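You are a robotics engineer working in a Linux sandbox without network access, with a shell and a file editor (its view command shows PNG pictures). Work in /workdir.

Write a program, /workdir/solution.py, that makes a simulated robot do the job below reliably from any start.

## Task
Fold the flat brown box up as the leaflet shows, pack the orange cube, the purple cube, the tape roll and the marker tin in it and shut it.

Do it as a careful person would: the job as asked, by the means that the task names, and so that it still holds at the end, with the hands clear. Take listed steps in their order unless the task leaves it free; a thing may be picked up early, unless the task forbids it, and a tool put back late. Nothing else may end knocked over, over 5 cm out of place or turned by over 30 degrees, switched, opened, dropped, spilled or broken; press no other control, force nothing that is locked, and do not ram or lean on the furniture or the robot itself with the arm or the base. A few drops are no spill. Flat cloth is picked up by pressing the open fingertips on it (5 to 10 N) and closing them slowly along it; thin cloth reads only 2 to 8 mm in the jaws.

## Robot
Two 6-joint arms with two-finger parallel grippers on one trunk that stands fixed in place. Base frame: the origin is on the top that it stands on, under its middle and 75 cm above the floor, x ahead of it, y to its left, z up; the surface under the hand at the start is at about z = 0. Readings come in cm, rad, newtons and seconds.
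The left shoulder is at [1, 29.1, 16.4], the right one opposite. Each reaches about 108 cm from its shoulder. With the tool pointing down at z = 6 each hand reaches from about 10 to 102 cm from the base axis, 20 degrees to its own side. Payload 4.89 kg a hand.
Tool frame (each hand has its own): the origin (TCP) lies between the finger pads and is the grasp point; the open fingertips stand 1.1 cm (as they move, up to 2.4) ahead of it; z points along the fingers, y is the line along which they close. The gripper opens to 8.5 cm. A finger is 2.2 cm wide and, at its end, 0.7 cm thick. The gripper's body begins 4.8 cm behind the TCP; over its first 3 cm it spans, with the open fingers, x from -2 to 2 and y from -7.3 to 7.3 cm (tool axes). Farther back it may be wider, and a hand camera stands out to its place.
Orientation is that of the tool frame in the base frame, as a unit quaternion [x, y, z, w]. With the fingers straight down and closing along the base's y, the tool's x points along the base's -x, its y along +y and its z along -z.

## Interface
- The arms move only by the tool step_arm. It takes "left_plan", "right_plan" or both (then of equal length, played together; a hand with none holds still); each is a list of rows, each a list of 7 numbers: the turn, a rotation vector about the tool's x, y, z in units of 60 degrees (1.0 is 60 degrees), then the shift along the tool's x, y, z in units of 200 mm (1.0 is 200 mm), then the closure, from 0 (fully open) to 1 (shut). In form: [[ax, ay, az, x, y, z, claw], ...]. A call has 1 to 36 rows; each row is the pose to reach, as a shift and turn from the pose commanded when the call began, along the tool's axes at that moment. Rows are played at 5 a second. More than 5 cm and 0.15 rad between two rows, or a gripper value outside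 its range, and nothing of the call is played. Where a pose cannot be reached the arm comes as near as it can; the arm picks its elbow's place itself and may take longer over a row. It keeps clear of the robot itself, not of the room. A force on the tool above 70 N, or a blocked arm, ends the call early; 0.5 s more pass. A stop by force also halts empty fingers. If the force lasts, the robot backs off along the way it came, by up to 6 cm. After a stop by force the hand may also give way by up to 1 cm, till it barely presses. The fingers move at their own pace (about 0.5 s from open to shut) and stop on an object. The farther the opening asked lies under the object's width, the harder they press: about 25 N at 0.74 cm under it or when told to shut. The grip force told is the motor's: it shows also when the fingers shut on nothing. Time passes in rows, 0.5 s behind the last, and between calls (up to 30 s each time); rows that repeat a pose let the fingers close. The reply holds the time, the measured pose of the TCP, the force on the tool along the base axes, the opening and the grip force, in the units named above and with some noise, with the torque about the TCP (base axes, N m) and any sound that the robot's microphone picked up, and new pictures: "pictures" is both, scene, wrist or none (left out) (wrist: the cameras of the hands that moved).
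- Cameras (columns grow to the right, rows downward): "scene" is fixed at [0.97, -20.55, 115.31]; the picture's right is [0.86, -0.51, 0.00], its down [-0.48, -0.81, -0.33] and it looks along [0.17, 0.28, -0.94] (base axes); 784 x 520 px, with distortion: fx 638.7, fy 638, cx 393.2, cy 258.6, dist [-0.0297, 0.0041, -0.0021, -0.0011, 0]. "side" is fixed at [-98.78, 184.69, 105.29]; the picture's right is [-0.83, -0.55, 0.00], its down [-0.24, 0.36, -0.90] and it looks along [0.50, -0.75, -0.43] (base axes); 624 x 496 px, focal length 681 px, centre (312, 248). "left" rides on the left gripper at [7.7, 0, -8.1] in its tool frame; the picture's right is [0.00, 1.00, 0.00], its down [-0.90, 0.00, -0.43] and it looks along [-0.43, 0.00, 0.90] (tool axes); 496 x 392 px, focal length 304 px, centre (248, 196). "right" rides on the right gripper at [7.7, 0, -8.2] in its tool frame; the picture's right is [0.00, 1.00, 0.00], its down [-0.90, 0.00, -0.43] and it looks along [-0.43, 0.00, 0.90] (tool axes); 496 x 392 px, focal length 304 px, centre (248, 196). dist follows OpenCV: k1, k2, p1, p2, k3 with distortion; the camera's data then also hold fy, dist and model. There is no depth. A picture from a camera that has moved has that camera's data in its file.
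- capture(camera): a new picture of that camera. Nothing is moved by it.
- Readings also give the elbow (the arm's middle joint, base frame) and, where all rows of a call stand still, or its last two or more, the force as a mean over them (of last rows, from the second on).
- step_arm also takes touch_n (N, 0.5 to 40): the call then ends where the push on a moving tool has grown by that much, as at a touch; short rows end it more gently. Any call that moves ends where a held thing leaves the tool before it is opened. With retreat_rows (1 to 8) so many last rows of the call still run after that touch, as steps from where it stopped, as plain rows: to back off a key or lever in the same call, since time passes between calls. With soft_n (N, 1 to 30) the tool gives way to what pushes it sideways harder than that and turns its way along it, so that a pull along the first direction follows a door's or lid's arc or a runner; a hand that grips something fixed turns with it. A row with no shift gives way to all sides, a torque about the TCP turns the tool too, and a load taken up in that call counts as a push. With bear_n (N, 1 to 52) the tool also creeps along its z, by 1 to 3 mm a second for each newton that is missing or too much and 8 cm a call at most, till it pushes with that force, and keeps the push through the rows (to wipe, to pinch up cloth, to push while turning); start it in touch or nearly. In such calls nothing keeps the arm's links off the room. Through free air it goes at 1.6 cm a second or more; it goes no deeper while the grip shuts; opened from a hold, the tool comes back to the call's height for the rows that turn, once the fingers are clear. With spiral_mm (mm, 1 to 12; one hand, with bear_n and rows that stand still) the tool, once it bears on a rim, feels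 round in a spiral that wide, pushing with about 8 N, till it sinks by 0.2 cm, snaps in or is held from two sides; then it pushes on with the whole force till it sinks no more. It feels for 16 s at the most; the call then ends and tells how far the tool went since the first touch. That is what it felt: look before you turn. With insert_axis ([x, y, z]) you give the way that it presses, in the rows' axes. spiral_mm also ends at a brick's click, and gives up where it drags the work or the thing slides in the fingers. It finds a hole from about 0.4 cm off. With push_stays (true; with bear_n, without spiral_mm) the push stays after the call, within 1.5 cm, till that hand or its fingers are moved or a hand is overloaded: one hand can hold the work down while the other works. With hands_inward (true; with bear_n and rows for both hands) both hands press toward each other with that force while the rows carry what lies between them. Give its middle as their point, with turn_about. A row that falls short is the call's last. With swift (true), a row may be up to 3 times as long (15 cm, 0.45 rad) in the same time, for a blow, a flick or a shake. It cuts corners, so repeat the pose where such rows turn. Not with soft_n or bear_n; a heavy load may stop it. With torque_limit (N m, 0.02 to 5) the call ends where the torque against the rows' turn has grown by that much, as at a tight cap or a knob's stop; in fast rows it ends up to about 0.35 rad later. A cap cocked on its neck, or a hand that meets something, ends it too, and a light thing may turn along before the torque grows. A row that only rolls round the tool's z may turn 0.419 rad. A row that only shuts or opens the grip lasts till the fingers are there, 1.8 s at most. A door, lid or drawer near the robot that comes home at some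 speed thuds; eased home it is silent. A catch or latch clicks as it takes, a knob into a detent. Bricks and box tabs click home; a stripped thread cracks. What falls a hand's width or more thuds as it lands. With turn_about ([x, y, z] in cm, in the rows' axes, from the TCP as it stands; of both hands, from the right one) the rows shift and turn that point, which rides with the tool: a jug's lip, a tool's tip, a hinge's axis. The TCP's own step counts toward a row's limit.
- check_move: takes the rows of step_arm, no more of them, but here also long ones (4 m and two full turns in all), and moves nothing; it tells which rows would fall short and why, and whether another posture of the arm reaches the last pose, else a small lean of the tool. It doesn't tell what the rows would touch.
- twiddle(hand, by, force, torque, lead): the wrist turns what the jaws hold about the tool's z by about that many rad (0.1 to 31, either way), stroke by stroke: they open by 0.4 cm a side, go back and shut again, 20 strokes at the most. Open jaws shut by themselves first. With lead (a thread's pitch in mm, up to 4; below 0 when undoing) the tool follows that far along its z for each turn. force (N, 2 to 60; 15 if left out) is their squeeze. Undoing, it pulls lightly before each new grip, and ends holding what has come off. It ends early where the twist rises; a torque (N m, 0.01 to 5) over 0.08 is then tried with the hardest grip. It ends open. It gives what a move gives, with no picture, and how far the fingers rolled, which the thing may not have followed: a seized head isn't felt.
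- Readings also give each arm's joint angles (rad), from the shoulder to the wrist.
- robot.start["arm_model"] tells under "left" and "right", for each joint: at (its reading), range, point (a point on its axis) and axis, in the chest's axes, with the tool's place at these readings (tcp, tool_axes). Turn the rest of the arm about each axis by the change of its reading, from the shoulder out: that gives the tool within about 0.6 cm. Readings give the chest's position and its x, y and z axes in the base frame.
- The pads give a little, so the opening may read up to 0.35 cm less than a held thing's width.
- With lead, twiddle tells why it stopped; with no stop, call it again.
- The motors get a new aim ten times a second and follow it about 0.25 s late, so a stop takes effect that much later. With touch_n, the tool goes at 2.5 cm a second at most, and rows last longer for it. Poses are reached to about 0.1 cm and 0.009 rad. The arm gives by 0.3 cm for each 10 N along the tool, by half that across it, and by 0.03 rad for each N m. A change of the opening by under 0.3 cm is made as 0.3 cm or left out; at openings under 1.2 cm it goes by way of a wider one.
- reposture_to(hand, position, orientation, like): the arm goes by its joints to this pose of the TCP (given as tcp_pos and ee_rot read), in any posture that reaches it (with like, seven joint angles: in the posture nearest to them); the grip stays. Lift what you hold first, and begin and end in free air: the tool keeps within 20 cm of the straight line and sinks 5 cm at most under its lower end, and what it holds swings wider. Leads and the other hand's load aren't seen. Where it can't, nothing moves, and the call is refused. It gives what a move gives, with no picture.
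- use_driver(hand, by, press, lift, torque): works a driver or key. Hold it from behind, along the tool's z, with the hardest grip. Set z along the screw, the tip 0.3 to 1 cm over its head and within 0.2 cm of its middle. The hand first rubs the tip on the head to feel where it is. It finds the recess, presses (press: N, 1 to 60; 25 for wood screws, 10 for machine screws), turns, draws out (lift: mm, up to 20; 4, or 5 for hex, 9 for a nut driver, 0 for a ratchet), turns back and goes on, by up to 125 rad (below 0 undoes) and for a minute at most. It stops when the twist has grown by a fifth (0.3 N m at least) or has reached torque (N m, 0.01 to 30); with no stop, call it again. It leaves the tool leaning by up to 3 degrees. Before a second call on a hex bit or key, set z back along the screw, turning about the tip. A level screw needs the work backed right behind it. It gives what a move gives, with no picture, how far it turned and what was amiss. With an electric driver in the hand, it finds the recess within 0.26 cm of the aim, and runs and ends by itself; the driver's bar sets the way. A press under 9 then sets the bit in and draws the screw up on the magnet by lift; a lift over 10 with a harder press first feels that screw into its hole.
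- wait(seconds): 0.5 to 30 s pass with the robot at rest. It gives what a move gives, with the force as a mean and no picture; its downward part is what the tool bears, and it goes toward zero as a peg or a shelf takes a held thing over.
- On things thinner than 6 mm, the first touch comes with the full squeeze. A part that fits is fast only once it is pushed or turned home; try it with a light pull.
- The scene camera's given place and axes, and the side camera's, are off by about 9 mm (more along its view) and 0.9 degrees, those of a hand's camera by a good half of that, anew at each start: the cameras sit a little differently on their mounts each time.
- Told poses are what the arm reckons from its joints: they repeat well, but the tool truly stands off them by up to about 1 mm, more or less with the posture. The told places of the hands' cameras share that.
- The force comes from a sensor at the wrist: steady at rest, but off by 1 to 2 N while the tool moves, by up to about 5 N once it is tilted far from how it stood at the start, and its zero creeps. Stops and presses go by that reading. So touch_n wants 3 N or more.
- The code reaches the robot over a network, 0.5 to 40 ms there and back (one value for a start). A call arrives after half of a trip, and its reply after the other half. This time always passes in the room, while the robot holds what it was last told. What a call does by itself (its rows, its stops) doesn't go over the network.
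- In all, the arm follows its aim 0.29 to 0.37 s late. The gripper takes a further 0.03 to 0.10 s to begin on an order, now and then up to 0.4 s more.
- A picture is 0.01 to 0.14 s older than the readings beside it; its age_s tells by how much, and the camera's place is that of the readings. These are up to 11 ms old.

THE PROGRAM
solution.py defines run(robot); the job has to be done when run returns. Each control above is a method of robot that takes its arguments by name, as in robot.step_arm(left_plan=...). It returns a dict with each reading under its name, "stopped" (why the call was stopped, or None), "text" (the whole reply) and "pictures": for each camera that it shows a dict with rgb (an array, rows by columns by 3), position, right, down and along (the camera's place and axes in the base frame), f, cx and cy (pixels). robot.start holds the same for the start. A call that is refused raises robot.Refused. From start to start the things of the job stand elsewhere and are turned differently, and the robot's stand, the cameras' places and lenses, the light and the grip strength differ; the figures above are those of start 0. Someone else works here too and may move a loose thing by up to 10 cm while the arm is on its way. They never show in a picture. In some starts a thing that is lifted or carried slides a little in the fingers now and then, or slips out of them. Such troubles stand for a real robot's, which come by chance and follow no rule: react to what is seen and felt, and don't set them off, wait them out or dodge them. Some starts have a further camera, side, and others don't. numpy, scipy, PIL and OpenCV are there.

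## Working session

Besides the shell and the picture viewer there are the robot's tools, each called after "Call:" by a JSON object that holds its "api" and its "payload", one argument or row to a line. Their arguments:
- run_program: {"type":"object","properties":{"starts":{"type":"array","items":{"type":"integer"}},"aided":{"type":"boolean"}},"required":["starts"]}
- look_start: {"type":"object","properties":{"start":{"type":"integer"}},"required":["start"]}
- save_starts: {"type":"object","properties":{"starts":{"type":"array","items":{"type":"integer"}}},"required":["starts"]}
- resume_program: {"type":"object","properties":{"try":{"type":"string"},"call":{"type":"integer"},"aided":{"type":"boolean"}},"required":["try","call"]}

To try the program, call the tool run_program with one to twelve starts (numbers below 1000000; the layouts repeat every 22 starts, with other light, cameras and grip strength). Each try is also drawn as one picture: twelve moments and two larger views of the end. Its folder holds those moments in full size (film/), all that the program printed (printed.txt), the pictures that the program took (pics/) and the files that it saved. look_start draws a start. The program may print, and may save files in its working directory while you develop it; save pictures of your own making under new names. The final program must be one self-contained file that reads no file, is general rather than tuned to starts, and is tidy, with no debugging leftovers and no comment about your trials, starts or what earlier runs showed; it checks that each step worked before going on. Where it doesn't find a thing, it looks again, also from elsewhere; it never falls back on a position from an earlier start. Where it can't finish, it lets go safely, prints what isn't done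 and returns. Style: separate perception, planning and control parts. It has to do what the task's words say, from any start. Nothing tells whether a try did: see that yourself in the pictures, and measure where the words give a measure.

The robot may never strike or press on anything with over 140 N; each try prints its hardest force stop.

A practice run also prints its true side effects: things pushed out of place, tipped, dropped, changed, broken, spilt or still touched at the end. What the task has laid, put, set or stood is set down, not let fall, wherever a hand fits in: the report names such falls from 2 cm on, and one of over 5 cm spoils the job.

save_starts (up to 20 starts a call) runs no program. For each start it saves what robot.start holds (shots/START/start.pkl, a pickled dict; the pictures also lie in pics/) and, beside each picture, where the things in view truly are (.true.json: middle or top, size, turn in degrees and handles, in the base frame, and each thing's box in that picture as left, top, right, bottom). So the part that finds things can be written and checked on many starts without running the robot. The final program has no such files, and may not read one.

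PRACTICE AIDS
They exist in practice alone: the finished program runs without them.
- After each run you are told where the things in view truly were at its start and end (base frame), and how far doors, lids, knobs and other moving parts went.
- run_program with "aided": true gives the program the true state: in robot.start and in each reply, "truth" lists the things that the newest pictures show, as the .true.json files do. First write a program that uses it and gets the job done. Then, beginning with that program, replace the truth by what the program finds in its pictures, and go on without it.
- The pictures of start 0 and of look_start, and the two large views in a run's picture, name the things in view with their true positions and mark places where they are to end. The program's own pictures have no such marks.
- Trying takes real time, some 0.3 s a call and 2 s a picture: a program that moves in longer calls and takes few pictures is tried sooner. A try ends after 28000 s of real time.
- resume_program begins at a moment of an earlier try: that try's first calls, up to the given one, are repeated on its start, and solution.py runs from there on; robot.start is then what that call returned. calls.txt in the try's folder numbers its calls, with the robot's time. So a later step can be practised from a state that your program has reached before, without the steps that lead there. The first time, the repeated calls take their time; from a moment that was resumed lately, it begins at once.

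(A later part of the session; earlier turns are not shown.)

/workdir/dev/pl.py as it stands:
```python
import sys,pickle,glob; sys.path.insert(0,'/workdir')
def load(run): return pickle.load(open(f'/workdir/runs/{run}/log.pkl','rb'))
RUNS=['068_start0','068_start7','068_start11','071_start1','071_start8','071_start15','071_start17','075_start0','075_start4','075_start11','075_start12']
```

Call:
{"api": "resume_program", "payload": {
  "try": "086_start8",
  "call": 462,
  "aided": true
}}

```text
start 8: the program ran to its end; ended at 1221 s after 46 calls; force stops 0; side effects: none; picture: runs/092_start8/film.png
truly, at the start (base frame, cm): flat brown box middle [10.9, 21.5, 0.2], turned -23.0 degrees; orange cube middle [1.5, -16.3, 2.1], turned 23.0 degrees; flat brown box inside top [11.0, 21.6, 0.3], turned -23.0 degrees; purple cube middle [10.6, -13.7, 2.1], turned 11.0 degrees; marker tin middle [13.5, -23.8, 1.9], turned 16.0 degrees; test lamp switch middle [41.7, -41.1, 3.0], turned to 7.0 degrees (shut -7.0, open 7.0); violet test lamp middle [43.6, -38.6, 4.2], turned 142.0 degrees; tracker power switch middle [44.5, -55.0, 5.1], turned to -7.0 degrees (shut -7.0, open 7.0); flat box leaflet middle [47.3, 18.7, 13.3], turned -84.0 degrees; log key middle [44.5, -60.0, 4.8], slid to -0.0 (shut 0.0, open 0.5); blue marker box middle [66.5, -47.0, 3.4], turned -102.0 degrees; mailer box lid middle [74.0, 5.3, 7.5], turned to -0.0 degrees (shut 0.0, open 125.0); large mailer box middle [77.2, 5.2, 4.1], turned -91.0 degrees
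truly, at the end (base frame, cm): flat brown box middle [29.2, -12.5, 0.2], turned 14.0 degrees; orange cube middle [26.5, -16.9, 2.0], turned 44.0 degrees; flat brown box inside top [29.2, -12.3, 0.3], turned 14.0 degrees; purple cube middle [33.8, -15.1, 2.0], turned 58.0 degrees; tape roll middle [24.8, -9.7, 1.3], turned 13.0 degrees; marker tin middle [31.9, -8.1, 1.8], turned -91.0 degrees; flat brown box wall top middle [31.5, -21.8, 5.2], turned to 89.1 degrees (shut 90.0, open 0.0); flat brown box front wall middle [31.6, -22.1, 2.7], turned to 89.4 degrees (shut 90.0, open 0.0); flat brown box inner wall middle [31.4, -21.4, 2.7], turned to 90.1 degrees (shut 90.0, open 0.0); flat brown box right side middle [38.4, -10.2, 2.7], turned to 89.2 degrees (shut 90.0, open 0.0); flat brown box left side middle [20.0, -14.8, 2.7], turned to 89.2 degrees (shut 90.0, open 0.0); violet test lamp middle [43.6, -38.6, 4.2], turned 142.0 degrees; flat brown box left lid wing middle [15.2, 6.5, 8.0], turned to 87.0 degrees (shut 90.0, open 0.0); flat brown box lid flap middle [22.3, 15.4, 12.9], turned to 103.9 degrees (shut 90.0, open 0.0); flat brown box right back ear middle [33.3, -1.3, 2.7], turned to 84.2 degrees (shut 90.0, open 0.0); flat brown box lid middle [23.8, 9.5, 6.2], turned to 26.5 degrees (shut 90.0, open 0.0)
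truly, parts that move: test lamp switch turns from -7 (shut) to 7 (open) degrees: 7 at the start, 7 to 7 on the way, 7 at the end; tracker power switch turns from -7 (shut) to 7 (open) degrees: -7 at the start, -7 to -7 on the way, -7 at the end; log key slides from 0 (shut) to 5 (open) mm: -0 at the start, -0 to -0 on the way, -0 at the end; mailer box lid turns from 0 (shut) to 125 (open) degrees: -0 at the start, -0 to -0 on the way, -0 at the end; flat brown box wall top turns from 90 (shut) to 0 (open) degrees: 90.1 at the start, 89.1 to 90.1 on the way, 89.1 at the end; flat brown box front wall turns from 90 (shut) to 0 (open) degrees: 89.4 at the start, 89.4 to 90.3 on the way, 89.4 at the end; flat brown box inner wall turns from 90 (shut) to 0 (open) degrees: 89.1 at the start, 89.1 to 90.1 on the way, 90.1 at the end; flat brown box lid flap turns from 90 (shut) to 0 (open) degrees: 104.2 at the start, 103.9 to 109.1 on the way, 103.9 at the end
RETRY the lid is caught
RETRY the lid is caught
RETRY the lid is caught
RETRY the lid is caught
FAILED shut: the lid is caught
real 142.44012880325317
```

```bash
cd /workdir; cat runs/092*/debug.txt | cut -c1-200 | tail -22; cat dev/c3.py
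```

```text
RETRY the lid is caught
   view left 0.78 0
   fit 1.0 0.92 155.0 {'back': 8, 'lid': 28}
     = find_box True call 485 log 5 ([29.1, -12.4], 15)
      T find_box err=(-0.0, -0.2, 1, 0)
plan shut left 1.5 1.3 off 2 z [-0.  -0.2 -1. ] t 1155
   confirm 1.0 0.86 55.5 0.22 0.0
      T confirm_box err=(-0.2, 0.0, 1, 0)
RETRY the lid is caught
   view left 0.78 0
   fit 1.0 0.92 154.5 {'back': 8, 'lid': 28}
     = find_box True call 496 log 8 ([29.2, -12.5], 14)
      T find_box err=(-0.1, -0.1, 0, 0)
plan shut left 1.5 1.3 off 2 z [-0.  -0.2 -1. ] t 1187
   confirm 0.99 0.87 57.0 0.2 0.0
      T confirm_box err=(-0.2, 0.0, 0, 0)
RETRY the lid is caught
   view left 0.78 0
   fit 1.0 0.92 153.5 {'back': 8, 'lid': 28}
     = find_box True call 507 log 11 ([29.2, -12.6], 14)
      T find_box err=(0.0, -0.1, 0, 0)
real 142.44012880325317
import sys,time; sys.path.insert(0,'/workdir/dev')
from pl import *
from pp import *
np.set_printoptions(precision=2,suppress=True,linewidth=220)
def sight(e,mounts=None,neutral=None):
    p=dict(e['pic']); p['rgb']=cv2.imdecode(p['rgb'],1); r=e['reply']
    balls=[balls_of(h,np.delete(r[h+'_joint angles'],2),claw_for(r[h+'_grip_width'])) for h in HANDS]
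    s=Sight(e['hand'],p,mounts[e['hand']] if mounts else np.eye(4),balls,neutral.get(e['hand']) if neutral is not None else None); s.rgb=p['rgb']
    if neutral is not None: neutral.setdefault(e['hand'],s.neutral)
    return s
def xyz(T): return np.array([*T[:2,3],yaw_of(T)])
def err(T,G,period=360): d=np.linalg.inv(G)@T; return np.array([*d[:2,3],wrap(yaw_of(d),period)])
def draw(o,fit,txt=''):
    s=o.sight; im=np.clip(s.rgb[...,::-1]*min(2,235/np.percentile(s.rgb,99)),0,255).astype('u1').copy(); im[o.evidence==0]=im[o.evidence==0]//2+np.array([40,0,0],'u1')
    c=o.evidence>0; im[c&~grown(c,-1)]=(255,255,0)
    if fit is not None:
        slabs=[apply(fit.box@panel_frame(n,fit.angles),SLABS[n]) for n in PANELS]; P,_,_,m,_=rim_misfits(o,slabs)
        for p,d in zip(s.pixels(s.local(P)),m): cv2.circle(im,tuple(p.round().astype(int).tolist()),1,(0,255,0) if abs(d)<.35 else (0,0,255),-1)
    cv2.putText(im,txt,(4,14),0,0.5,(0,255,255),1); return im
def sheet(ims,name,cols=4,sc=.95):
    ims=[cv2.resize(i,None,fx=sc,fy=sc,interpolation=cv2.INTER_AREA) for i in ims]; ims+=[0*ims[0]]*(-len(ims)%cols)
    cv2.imwrite(f'/workdir/view/{name}.png',np.vstack([np.hstack(ims[k:k+cols]) for k in range(0,len(ims),cols)]))
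FLAT=dict.fromkeys(PANELS,0.0)
if __name__=='__main__':
  for r in sys.argv[1:] or RUNS:
    L=load(r); N={}; es=[e for e in L if e['tag']=='survey']
    if not es: continue
    t=time.time(); S=[sight(e,None,N) for e in es]; g=L[len(es)]; t1=time.time()
    lf,m=find_pattern(S,'leaflet',planar(42,0,0),(24,42,45),(1.5,1.5,5)); t2=time.time()
    tr,mt=find_pattern(S,'tray',planar(28,0,0),(30,85,90),(2,2,9)); t3=time.time()
    print(r,len(S),'leaflet',err(lf,g['leaflet']),round(m,2),'tray',xyz(tr),xyz(g['tray']) if g['tray'] is not None else None,round(mt,2),np.diff([t,t1,t2,t3]))
    for n in GOODS:
        T,m=find_pattern(S,n,tr,(16,16,45*('cube' in n)),(.6,.6,10)); print('   ',n,err(T,g['goods'][n],90) if n in g['goods'] else xyz(T),round(m,2),end='')
    t4=time.time(); O=[card_outline(s,lf) for s in S]; C=box_candidates(O,FLAT,planar(25,0,0),(26,50,180),4); t5=time.time()
    F=[fit_box(O,c,FLAT,{}) for c in C]; f=max(F,key=lambda f:f.overlap); t6=time.time(); f2=fit_box(O,f.box,FLAT,{},loose_mounts=True)
    print('\n    box',[round(k.overlap,2) for k in F],err(f.box,g['box']),round(f.agreement,2),'calib',err(f2.box,g['box']),round(f2.agreement,2),round(f2.overlap,3),np.diff([t3,t4,t5,t6]),flush=True)
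    for s in S: s.pose=s.pose@f2.mounts[s.hand]
    sheet([draw(o,f2) for o in O],'a')
```

```bash
cd /workdir && wc -l src/*.py && cat src/00_head.py src/10_geometry.py
```

```text
    19 src/00_head.py
   355 src/10_geometry.py
   277 src/20_perception.py
    98 src/30_motion.py
   595 src/40_strokes.py
   154 src/50_control.py
   103 src/55_eyes.py
   520 src/60_folder.py
   117 src/70_job.py
  2238 total
"""Fold the flat box as its leaflet shows, pack the four goods in it and shut it.

Parts: geometry, models, perception, planning, control, and the job's steps.
Lengths are in cm, forces in N, joint angles in rad and all other angles in degrees.
"""
import re
from collections import namedtuple
from contextlib import suppress
from dataclasses import dataclass, field, replace
from functools import lru_cache
from itertools import product

import cv2
import numpy as np
from scipy import ndimage, optimize, sparse
from scipy.sparse.csgraph import dijkstra
from scipy.spatial.transform import Rotation


# ======================================================================================
# Geometry
# ======================================================================================
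X, Y, Z = np.eye(3)
HANDS = ("left", "right")


class Failed(Exception):
    """A step of the job did not work."""


class FellShort(Failed):
    """The robot did not take a hand all the way to a pose."""


def other(hand):
    return HANDS[hand == "left"]


def unit(v):
    v = np.asarray(v, float)
    return v / np.linalg.norm(v, axis=-1, keepdims=True)


def wrap(deg, period=360.0):
    return (deg + period / 2) % period - period / 2


def heading(deg):
    return np.array([np.cos(np.radians(deg)), np.sin(np.radians(deg)), 0.0])


def turn(axis, deg):
    """Rotation matrix about a unit axis."""
    k = np.array([[0, -axis[2], axis[1]], [axis[2], 0, -axis[0]], [-axis[1], axis[0], 0]], float)
    a = np.radians(deg)
    return np.eye(3) + np.sin(a) * k + (1 - np.cos(a)) * k @ k


def pose(p=(0, 0, 0), R=np.eye(3)):
    T = np.eye(4)
    T[:3, :3], T[:3, 3] = R, p
    return T


def planar(x, y, yaw):
    return pose((x, y, 0), turn(Z, yaw))


def yaw_of(T):
    return np.degrees(np.arctan2(T[1, 0], T[0, 0]))


def hinge(point, axis, deg):
    R = turn(axis, deg)
    return pose(point - R @ point, R)


def apply(T, points):
    return np.asarray(points, float) @ T[:3, :3].T + T[:3, 3]


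def apply_all(Ts, points):
    """The points under each of several transforms."""
    return points @ np.swapaxes(Ts[..., :3, :3], -1, -2) + Ts[..., None, :3, 3]


def shifted(T, by):
    T = np.array(T)
    T[..., :3, 3] += by
    return T


def blend(A, B, share):
    """The pose that lies this share of the way from A to B."""
    spin = Rotation.from_matrix(A[:3, :3].T @ B[:3, :3]).as_rotvec()
    return pose(A[:3, 3] + share * (B - A)[:3, 3], A[:3, :3] @ Rotation.from_rotvec(share * spin).as_matrix())


def gap(A, B):
    """Distance (cm) and angle (rad) between two poses."""
    cos = (np.trace(A[:3, :3].T @ B[:3, :3]) - 1) / 2
    return np.linalg.norm((A - B)[:3, 3]), np.arccos(np.clip(cos, -1, 1))


def upright(facing, lean=0.0, toward=0.0):
    """Fingers down, the hand camera on the side `facing`, the wrist leaning to the side `toward`."""
    return turn(heading(toward + 90), lean) @ turn(Z, facing) @ np.diag([1.0, -1.0, -1.0])


# ======================================================================================
# Models: the arms
# ======================================================================================
MIRROR = {"left": -1.0, "right": 1.0}
SHOULDER = {"left": np.array([6.0, 42.0, 16.4]), "right": np.array([6.0, -42.0, 16.4])}
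UPPER_ARM, FOREARM, WRIST_LINK, TOOL_LENGTH = 42.5, 39.2, 10.0, 24.2
SHOULDER_OUT, ELBOW_IN, WRIST_OUT = 13.8, 13.1, 12.7
JOINT_LOW = np.array([-2.9, -1.6, 0.3, -1.1, 0.35, -3.03])
JOINT_HIGH = np.array([2.9, 1.9, 2.76, 4.7, 2.8, 3.03])
FULL_OPENING = 8.5


def opening(claw):
    return FULL_OPENING * (1 - claw)


def claw_for(width):
    return float(np.clip(1 - width / FULL_OPENING, 0, 1))


def tip_ahead(claw):
    """How far the fingertips stand ahead of the TCP."""
    return np.interp(claw, [0, 0.25, 0.5, 0.75, 1], [1.1, 1.7, 2.12, 2.33, 2.36])


def at_tip(point, R, claw=1.0, finger=0):
    """The TCP pose that puts the end of one finger (+1, -1), or the middle of both (0), at a point."""
    offset = [0, finger * (opening(claw) / 2 + 0.35), tip_ahead(claw)]
    return pose(np.asarray(point, float) - R @ offset, R)


def joints_for(hand, poses):
    """Joint angles for TCP poses (elbow up, wrist not flipped); NaN where there are none."""
    s, side_step = MIRROR[hand], SHOULDER_OUT - ELBOW_IN + WRIST_OUT
    x, t = poses[..., :3, 0], poses[..., :3, 2]
    r = poses[..., :3, 3] - TOOL_LENGTH * t - SHOULDER[hand]
    dot = lambda a, b: (a * b).sum(-1)
    with np.errstate(invalid="ignore"):
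        phi = np.arctan2(r[..., 1], r[..., 0]) - s * np.arcsin(side_step / np.hypot(r[..., 0], r[..., 1]))
        phi = (phi + np.pi) % (2 * np.pi) - np.pi
        u = np.stack([np.cos(phi), np.sin(phi), 0 * phi], -1)
        psi = np.arctan2(-dot(t, u), -t[..., 2])
        d = u * np.cos(psi)[..., None] - Z * np.sin(psi)[..., None]
        out, up = dot(r, u) - WRIST_LINK * np.cos(psi), r[..., 2] + WRIST_LINK * np.sin(psi)
        elbow = np.arccos((out ** 2 + up ** 2 - UPPER_ARM ** 2 - FOREARM ** 2) / (2 * UPPER_ARM * FOREARM))
        lift = np.arctan2(out, up) - np.arctan2(FOREARM * np.sin(elbow), UPPER_ARM + FOREARM * np.cos(elbow))
        bend = np.arccos(s * (t[..., 1] * u[..., 0] - t[..., 0] * u[..., 1]))
        roll = s * np.arctan2(dot(np.cross(-d, x), t), dot(-d, x))
    return np.stack([s * phi, lift, elbow, lift + elbow - psi, bend, roll], -1)


def arm_frame(hand, q):
    """The vectors that the arm's links run along: shoulder point, up, the joints' common axis, upper
    arm, forearm, wrist link, and the tool's x, y and z."""
    s = MIRROR[hand]
    sin, cos = (lambda a: np.sin(a)[..., None]), (lambda a: np.cos(a)[..., None])
    phi, fore, psi = s * q[..., 0], q[..., 1] + q[..., 2], q[..., 1] + q[..., 2] - q[..., 3]
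    u, a = X * cos(phi) + Y * sin(phi), s * (Y * cos(phi) - X * sin(phi))
    d = u * cos(psi) - Z * sin(psi)
    t = a * cos(q[..., 4]) - (u * sin(psi) + Z * cos(psi)) * sin(q[..., 4])
    x = -d * cos(q[..., 5]) - s * np.cross(t, d) * sin(q[..., 5])
    return np.stack([SHOULDER[hand] + 0 * u, Z + 0 * u, a, u * sin(q[..., 1]) + Z * cos(q[..., 1]),
                     u * sin(fore) + Z * cos(fore), d, x, np.cross(t, x), t], -2)


TCP_MIX = np.array([1, 0, SHOULDER_OUT - ELBOW_IN + WRIST_OUT, UPPER_ARM, FOREARM, WRIST_LINK, 0, 0, TOOL_LENGTH])


def tcp_for(hand, q):
    frame = arm_frame(hand, q)
    T = np.zeros(q.shape[:-1] + (4, 4))
    T[..., :3, :3], T[..., :3, 3], T[..., 3, 3] = np.swapaxes(frame[..., 6:, :], -1, -2), TCP_MIX @ frame, 1
    return T


@lru_cache(None)
def ball_model(claw):
    """The arm as balls: their middles as mixes of arm_frame's vectors, their radii and their parts."""
    inner, wrist = SHOULDER_OUT - ELBOW_IN, TCP_MIX[2]
    balls = [("base", 7.0, 1, z, 0, 0, 0, 0, 0, 0, 0) for z in (-11, -5, 1)]
    balls += [("shoulder", 6.0, 1, 0, a, 0, 0, 0, 0, 0, 0) for a in (7, 11.5, 15.8)]
    balls += [("upper", 5.0, 1, 0, SHOULDER_OUT, h, 0, 0, 0, 0, 0) for h in np.linspace(6, 38, 8)]
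    balls += [("elbow", 5.7, 1, 0, a, UPPER_ARM, 0, 0, 0, 0, 0) for a in (2.5, 8.5, 14.5)]
    balls += [("fore", 4.0, 1, 0, inner, UPPER_ARM, h, 0, 0, 0, 0) for h in np.linspace(5, 35, 8)]
    balls += [("wrist", 4.1, 1, 0, inner + a, UPPER_ARM, FOREARM, 0, 0, 0, 0) for a in (-2, 2, 6, 10)]
    balls += [("wrist", 4.1, 1, 0, wrist, UPPER_ARM, FOREARM, d, 0, 0, 0) for d in (-1, 3, 7, 11)]
    balls += [("wrist", 4.1, 1, 0, wrist, UPPER_ARM, FOREARM, WRIST_LINK, 0, 0, t) for t in (-2, 4)]
    half, tip, knuckle = opening(claw) / 2, tip_ahead(claw), 6.0 - claw
    hand = [("hand", 3.9, 0, 0, z) for z in (-16.5, -13.3, -10.3)]
    hand += [("hand", 1.9, 8.2, 0, -9.2), ("hand", 1.0, 5.5, 0, -10.5), ("hand", 1.9, -3.7, 0, -9.2),
             ("hand", 2.0, 0, 0, -6.6)]
    for s in (1, -1):
        hand += [("hand", 1.8, 0, s * knuckle, -6.6), ("hand", 2.0, 0, s * 2.8, -6.6),
                 ("hand", 1.6, 0, s * (half + 1.8 + knuckle) / 2, (tip - 11.8) / 2),
                 ("link", 1.6, 0, s * (half + 1.6), tip - 5.2),
                 ("pad", 1.1, 0, s * (half + 0.5), tip - 2.9), ("pad", 1.0, 0, s * (half + 0.4), tip - 1.0)]
    balls += [(part, r, *TCP_MIX[:6], x, y, TOOL_LENGTH + z) for part, r, x, y, z in hand]
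    return np.array([b[2:] for b in balls], float), np.array([b[1] for b in balls]), np.array([b[0] for b in balls])


RADII, PARTS = ball_model(0.0)[1:]
HEAVY = np.isin(PARTS, ("base", "shoulder", "upper"))
GRIPPER = np.isin(PARTS, ("hand", "link", "pad"))
GUARD = RADII + 2.0 * HEAVY + 0.5 * np.isin(PARTS, ("upper", "wrist"))  # what the robot keeps from its own links
BULK = RADII + 2.7 * HEAVY  # what other things have to keep from them


def balls_of(hand, q, claw):
    return ball_model(round(float(claw), 2))[0] @ arm_frame(hand, q)


def gripper_balls(poses, claw):
    return apply_all(poses, ball_model(round(float(claw), 2))[0][GRIPPER, 6:] - TOOL_LENGTH * Z)


def ball_gaps(A, ra, B, rb):
    """The least gap between two sets of balls; leading axes broadcast."""
    A, B = A.astype(np.float32), B.astype(np.float32)
    gaps = A @ np.swapaxes(-2 * B, -1, -2)
    gaps += (A * A).sum(-1)[..., :, None]
    gaps += (B * B).sum(-1)[..., None, :] + 0.01
    np.sqrt(gaps, out=gaps)
    gaps -= (ra[:, None] + rb).astype(np.float32)
    return gaps.min((-1, -2))


POST = [((-0.5, 0, 0), (-0.5, 0, 1), 5.4), ((-9, 0, 9), (2.5, 0, 9), 3.0), ((0, 0, 10), (-24, 0, 100), 2.6)]
FEET = {hand: SHOULDER[hand] + np.outer([-11, -5, 1], Z) for hand in HANDS}
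TABLE_REAR = -5.0  # the table reaches at least as far back as the post's foot


def footprints(foot_radius):
    """The post's foot, its bracket and the arms' feet, as rods."""
    return [POST[0], ((-9, 0, 0.5), (2.5, 0, 0.5), 3.0)] + [(foot[0] - 9 * Z, foot[2], foot_radius) for foot in FEET.values()]


def rod_distance(points, rods):
    """Distance to the nearest of some round rods (two ends and a radius each)."""
    distances = []
    for a, b, radius in rods:
        offset, axis = points - np.array(a), np.subtract(b, a)
        offset = offset - np.clip(offset @ axis / (axis @ axis), 0, 1)[..., None] * axis
        distances.append(np.sqrt(np.einsum("...i,...i", offset, offset)) - radius)
    return np.min(distances, axis=0)


# ======================================================================================
# Models: the box, in its own frame (x to its right, y toward the lid, z up from the table)
# ======================================================================================
CARD = 0.3


def mirrored(half):
    return list(half) + [(-x, y) for x, y in reversed(half)]


def box_panels():
    """Each panel's parent, a point on its crease, the crease's axis and its outline when flat."""
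    panels = {
        "floor": (None, (0, 0), X, mirrored([(9.4, -9.9), (9.4, 9.9)])),
        "front": ("floor", (0, -9.9), -X, mirrored([(9.4, -14.9), (9.4, -9.9)])),
        "rim": ("front", (0, -14.9), -X, mirrored([(9.05, -15.55), (9.05, -14.9)])),
        "inner": ("rim", (0, -15.55), -X, mirrored([(8.8, -20.35), (9.05, -15.55)])),
        "back": ("floor", (0, 9.9), X, mirrored([(9.25, 9.9), (9.25, 15.0)])),
        "lid": ("back", (0, 15.0), X, mirrored([(8.85, 15.0), (8.85, 33.7)])),
        "flap": ("lid", (0, 33.7), X, mirrored([(8.4, 33.7), (7.35, 37.75)])),
    }
    for s, name in ((1, "right"), (-1, "left")):
        flip = lambda points, sy=1: [(s * x, sy * y) for x, y in points]
        ear = [(9.65, 9.55), (14.25, 9.55), (14.25, 13.6), (13.3, 15.4), (9.65, 15.4)]
        wing = [(8.85, 15.3), (10.05, 15.8), (11.05, 16.8), (12.05, 18.3), (12.9, 20.0), (12.9, 31.1), (8.85, 32.8)]
        panels[name + " side"] = ("floor", (9.4 * s, 0), -s * Y, flip([(9.4, -9.7), (14.4, -9.7), (14.4, 9.7), (9.4, 9.7)]))
        panels[name + " front ear"] = (name + " side", (0, -9.55), -X, flip(ear, -1))
        panels[name + " back ear"] = (name + " side", (0, 9.55), X, flip(ear))
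        panels[name + " wing"] = ("lid", (8.85 * s, 0), -s * Y, flip(wing))
    return {name: Panel(parent, np.array([*point, CARD / 2]), axis, np.array(outline))
            for name, (parent, point, axis, outline) in panels.items()}


Panel = namedtuple("Panel", "parent point axis outline")
PANELS = box_panels()
SIDES, EARS, WINGS = ([name for name in PANELS if name.endswith(kind)] for kind in ("side", "ear", "wing"))


def panel_frame(name, angles):
    """The transform from the flat blank to where this panel is with the creases at these angles."""
    panel = PANELS[name]
    if panel.parent is None:
        return np.eye(4)
    return panel_frame(panel.parent, angles) @ hinge(panel.point, panel.axis, angles.get(name, 0.0))


def raised_blocks(angles):
    """The panels that are off the table, as blocks: (pose of the middle, half sizes)."""
    blocks = {}
    for name, panel in PANELS.items():
        low, high, frame = panel.outline.min(0), panel.outline.max(0), panel_frame(name, angles)
        if not np.allclose(frame, np.eye(4), atol=0.1):
            blocks[name] = frame @ pose([*(low + high) / 2, CARD / 2]), np.array([*(high - low) / 2, CARD / 2])
    return blocks


def edge_points(outline, spacing, z):
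    """Points along a closed outline."""
    corners = np.column_stack([outline, np.full(len(outline), z)])
    return np.concatenate([np.linspace(a, b, int(np.linalg.norm(b - a) / spacing) + 1, endpoint=False)
                           for a, b in zip(corners, np.roll(corners, -1, 0))])


def box_points(angles):
    return np.concatenate([apply(panel_frame(name, angles), edge_points(panel.outline, 1.2, CARD / 2))
                           for name, panel in PANELS.items()])


def block_distance(points, block):
    T, half = block
    over = np.abs((points - T[..., None, :3, 3]) @ T[..., :3, :3]) - half
    outside = np.maximum(over, 0)
    return np.sqrt(np.einsum("...i,...i", outside, outside)) + np.minimum(over.max(-1), 0)


def blocks_distance(points, blocks):
    distance = np.full(points.shape[:-1], 99.0)
    for block in blocks:
        distance = np.minimum(distance, block_distance(points, block))
    return distance


# The leaflet's stand, in its own frame: x from the middle of its foot away from the reader.
LEAFLET_WIDTH, LEAFLET_DEPTH, LEAFLET_HEIGHT = 42.0, 19.3, 26.5
LEAFLET_UP, LEAFLET_FACE = turn(Y, 30) @ Z, turn(Y, 30) @ -X
LEAFLET_SOLID = np.concatenate([edge_points(np.array([(x0, -22.5), (x0, 22.5), (x1, 22.5), (x1, -22.5)]), 4.0, z)
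                                for z, x0, x1 in ((0, -1.0, 20.3), (27.5, 14.5, 20.3))])
TRAY_SIZE, TRAY_RIM = np.array([21.0, 24.0]), 1.3
GOODS_LEVEL = 0.35  # the height of the tray's floor and of the box's

# A good's frame has its origin under its middle. `period` is the turn after which it looks the same.
Good = namedtuple("Good", "width height radius period")
GOODS = {"orange cube": Good(3.4, 3.4, 2.3, 90), "purple cube": Good(3.4, 3.4, 2.3, 90),
         "tape roll": Good(5.0, 1.9, 2.6, 30), "marker tin": Good(4.9, 2.9, 2.5, 30)}


def leaflet_distance(points, leaflet):
    local = (points - leaflet[:3, 3]) @ leaflet[:3, :3]
    section = np.maximum.reduce([local @ LEAFLET_FACE, -local[..., 0], local[..., 0] - LEAFLET_DEPTH,
                                 local[..., 2] - LEAFLET_HEIGHT])
    beside = np.abs(local[..., 1]) - LEAFLET_WIDTH / 2
    return np.hypot(np.maximum(section, 0), np.maximum(beside, 0)) + np.minimum(np.maximum(section, beside), 0)


def tray_distance(points, tray):
    """Distance to the tray's rim."""
    local = np.abs((points - tray[:3, 3]) @ tray[:3, :3])
    aside = np.abs((local[..., :2] - TRAY_SIZE / 2 + 0.3).max(-1)) - 0.3
    return np.hypot(np.maximum(aside, 0), np.maximum(local[..., 2] - TRAY_RIM, 0))


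def goods_distance(points, goods):
    """Distance to the nearest of some goods, given as their poses by name."""
    distance = np.full(points.shape[:-1], 99.0)
    for name, T in goods.items():
        offset = points - T[:3, 3]
        aside, above = np.hypot(offset[..., 0], offset[..., 1]) - GOODS[name].radius, offset[..., 2] - GOODS[name].height
        distance = np.minimum(distance, np.where(above > 0, np.hypot(np.maximum(aside, 0), above), aside))
    return distance
```

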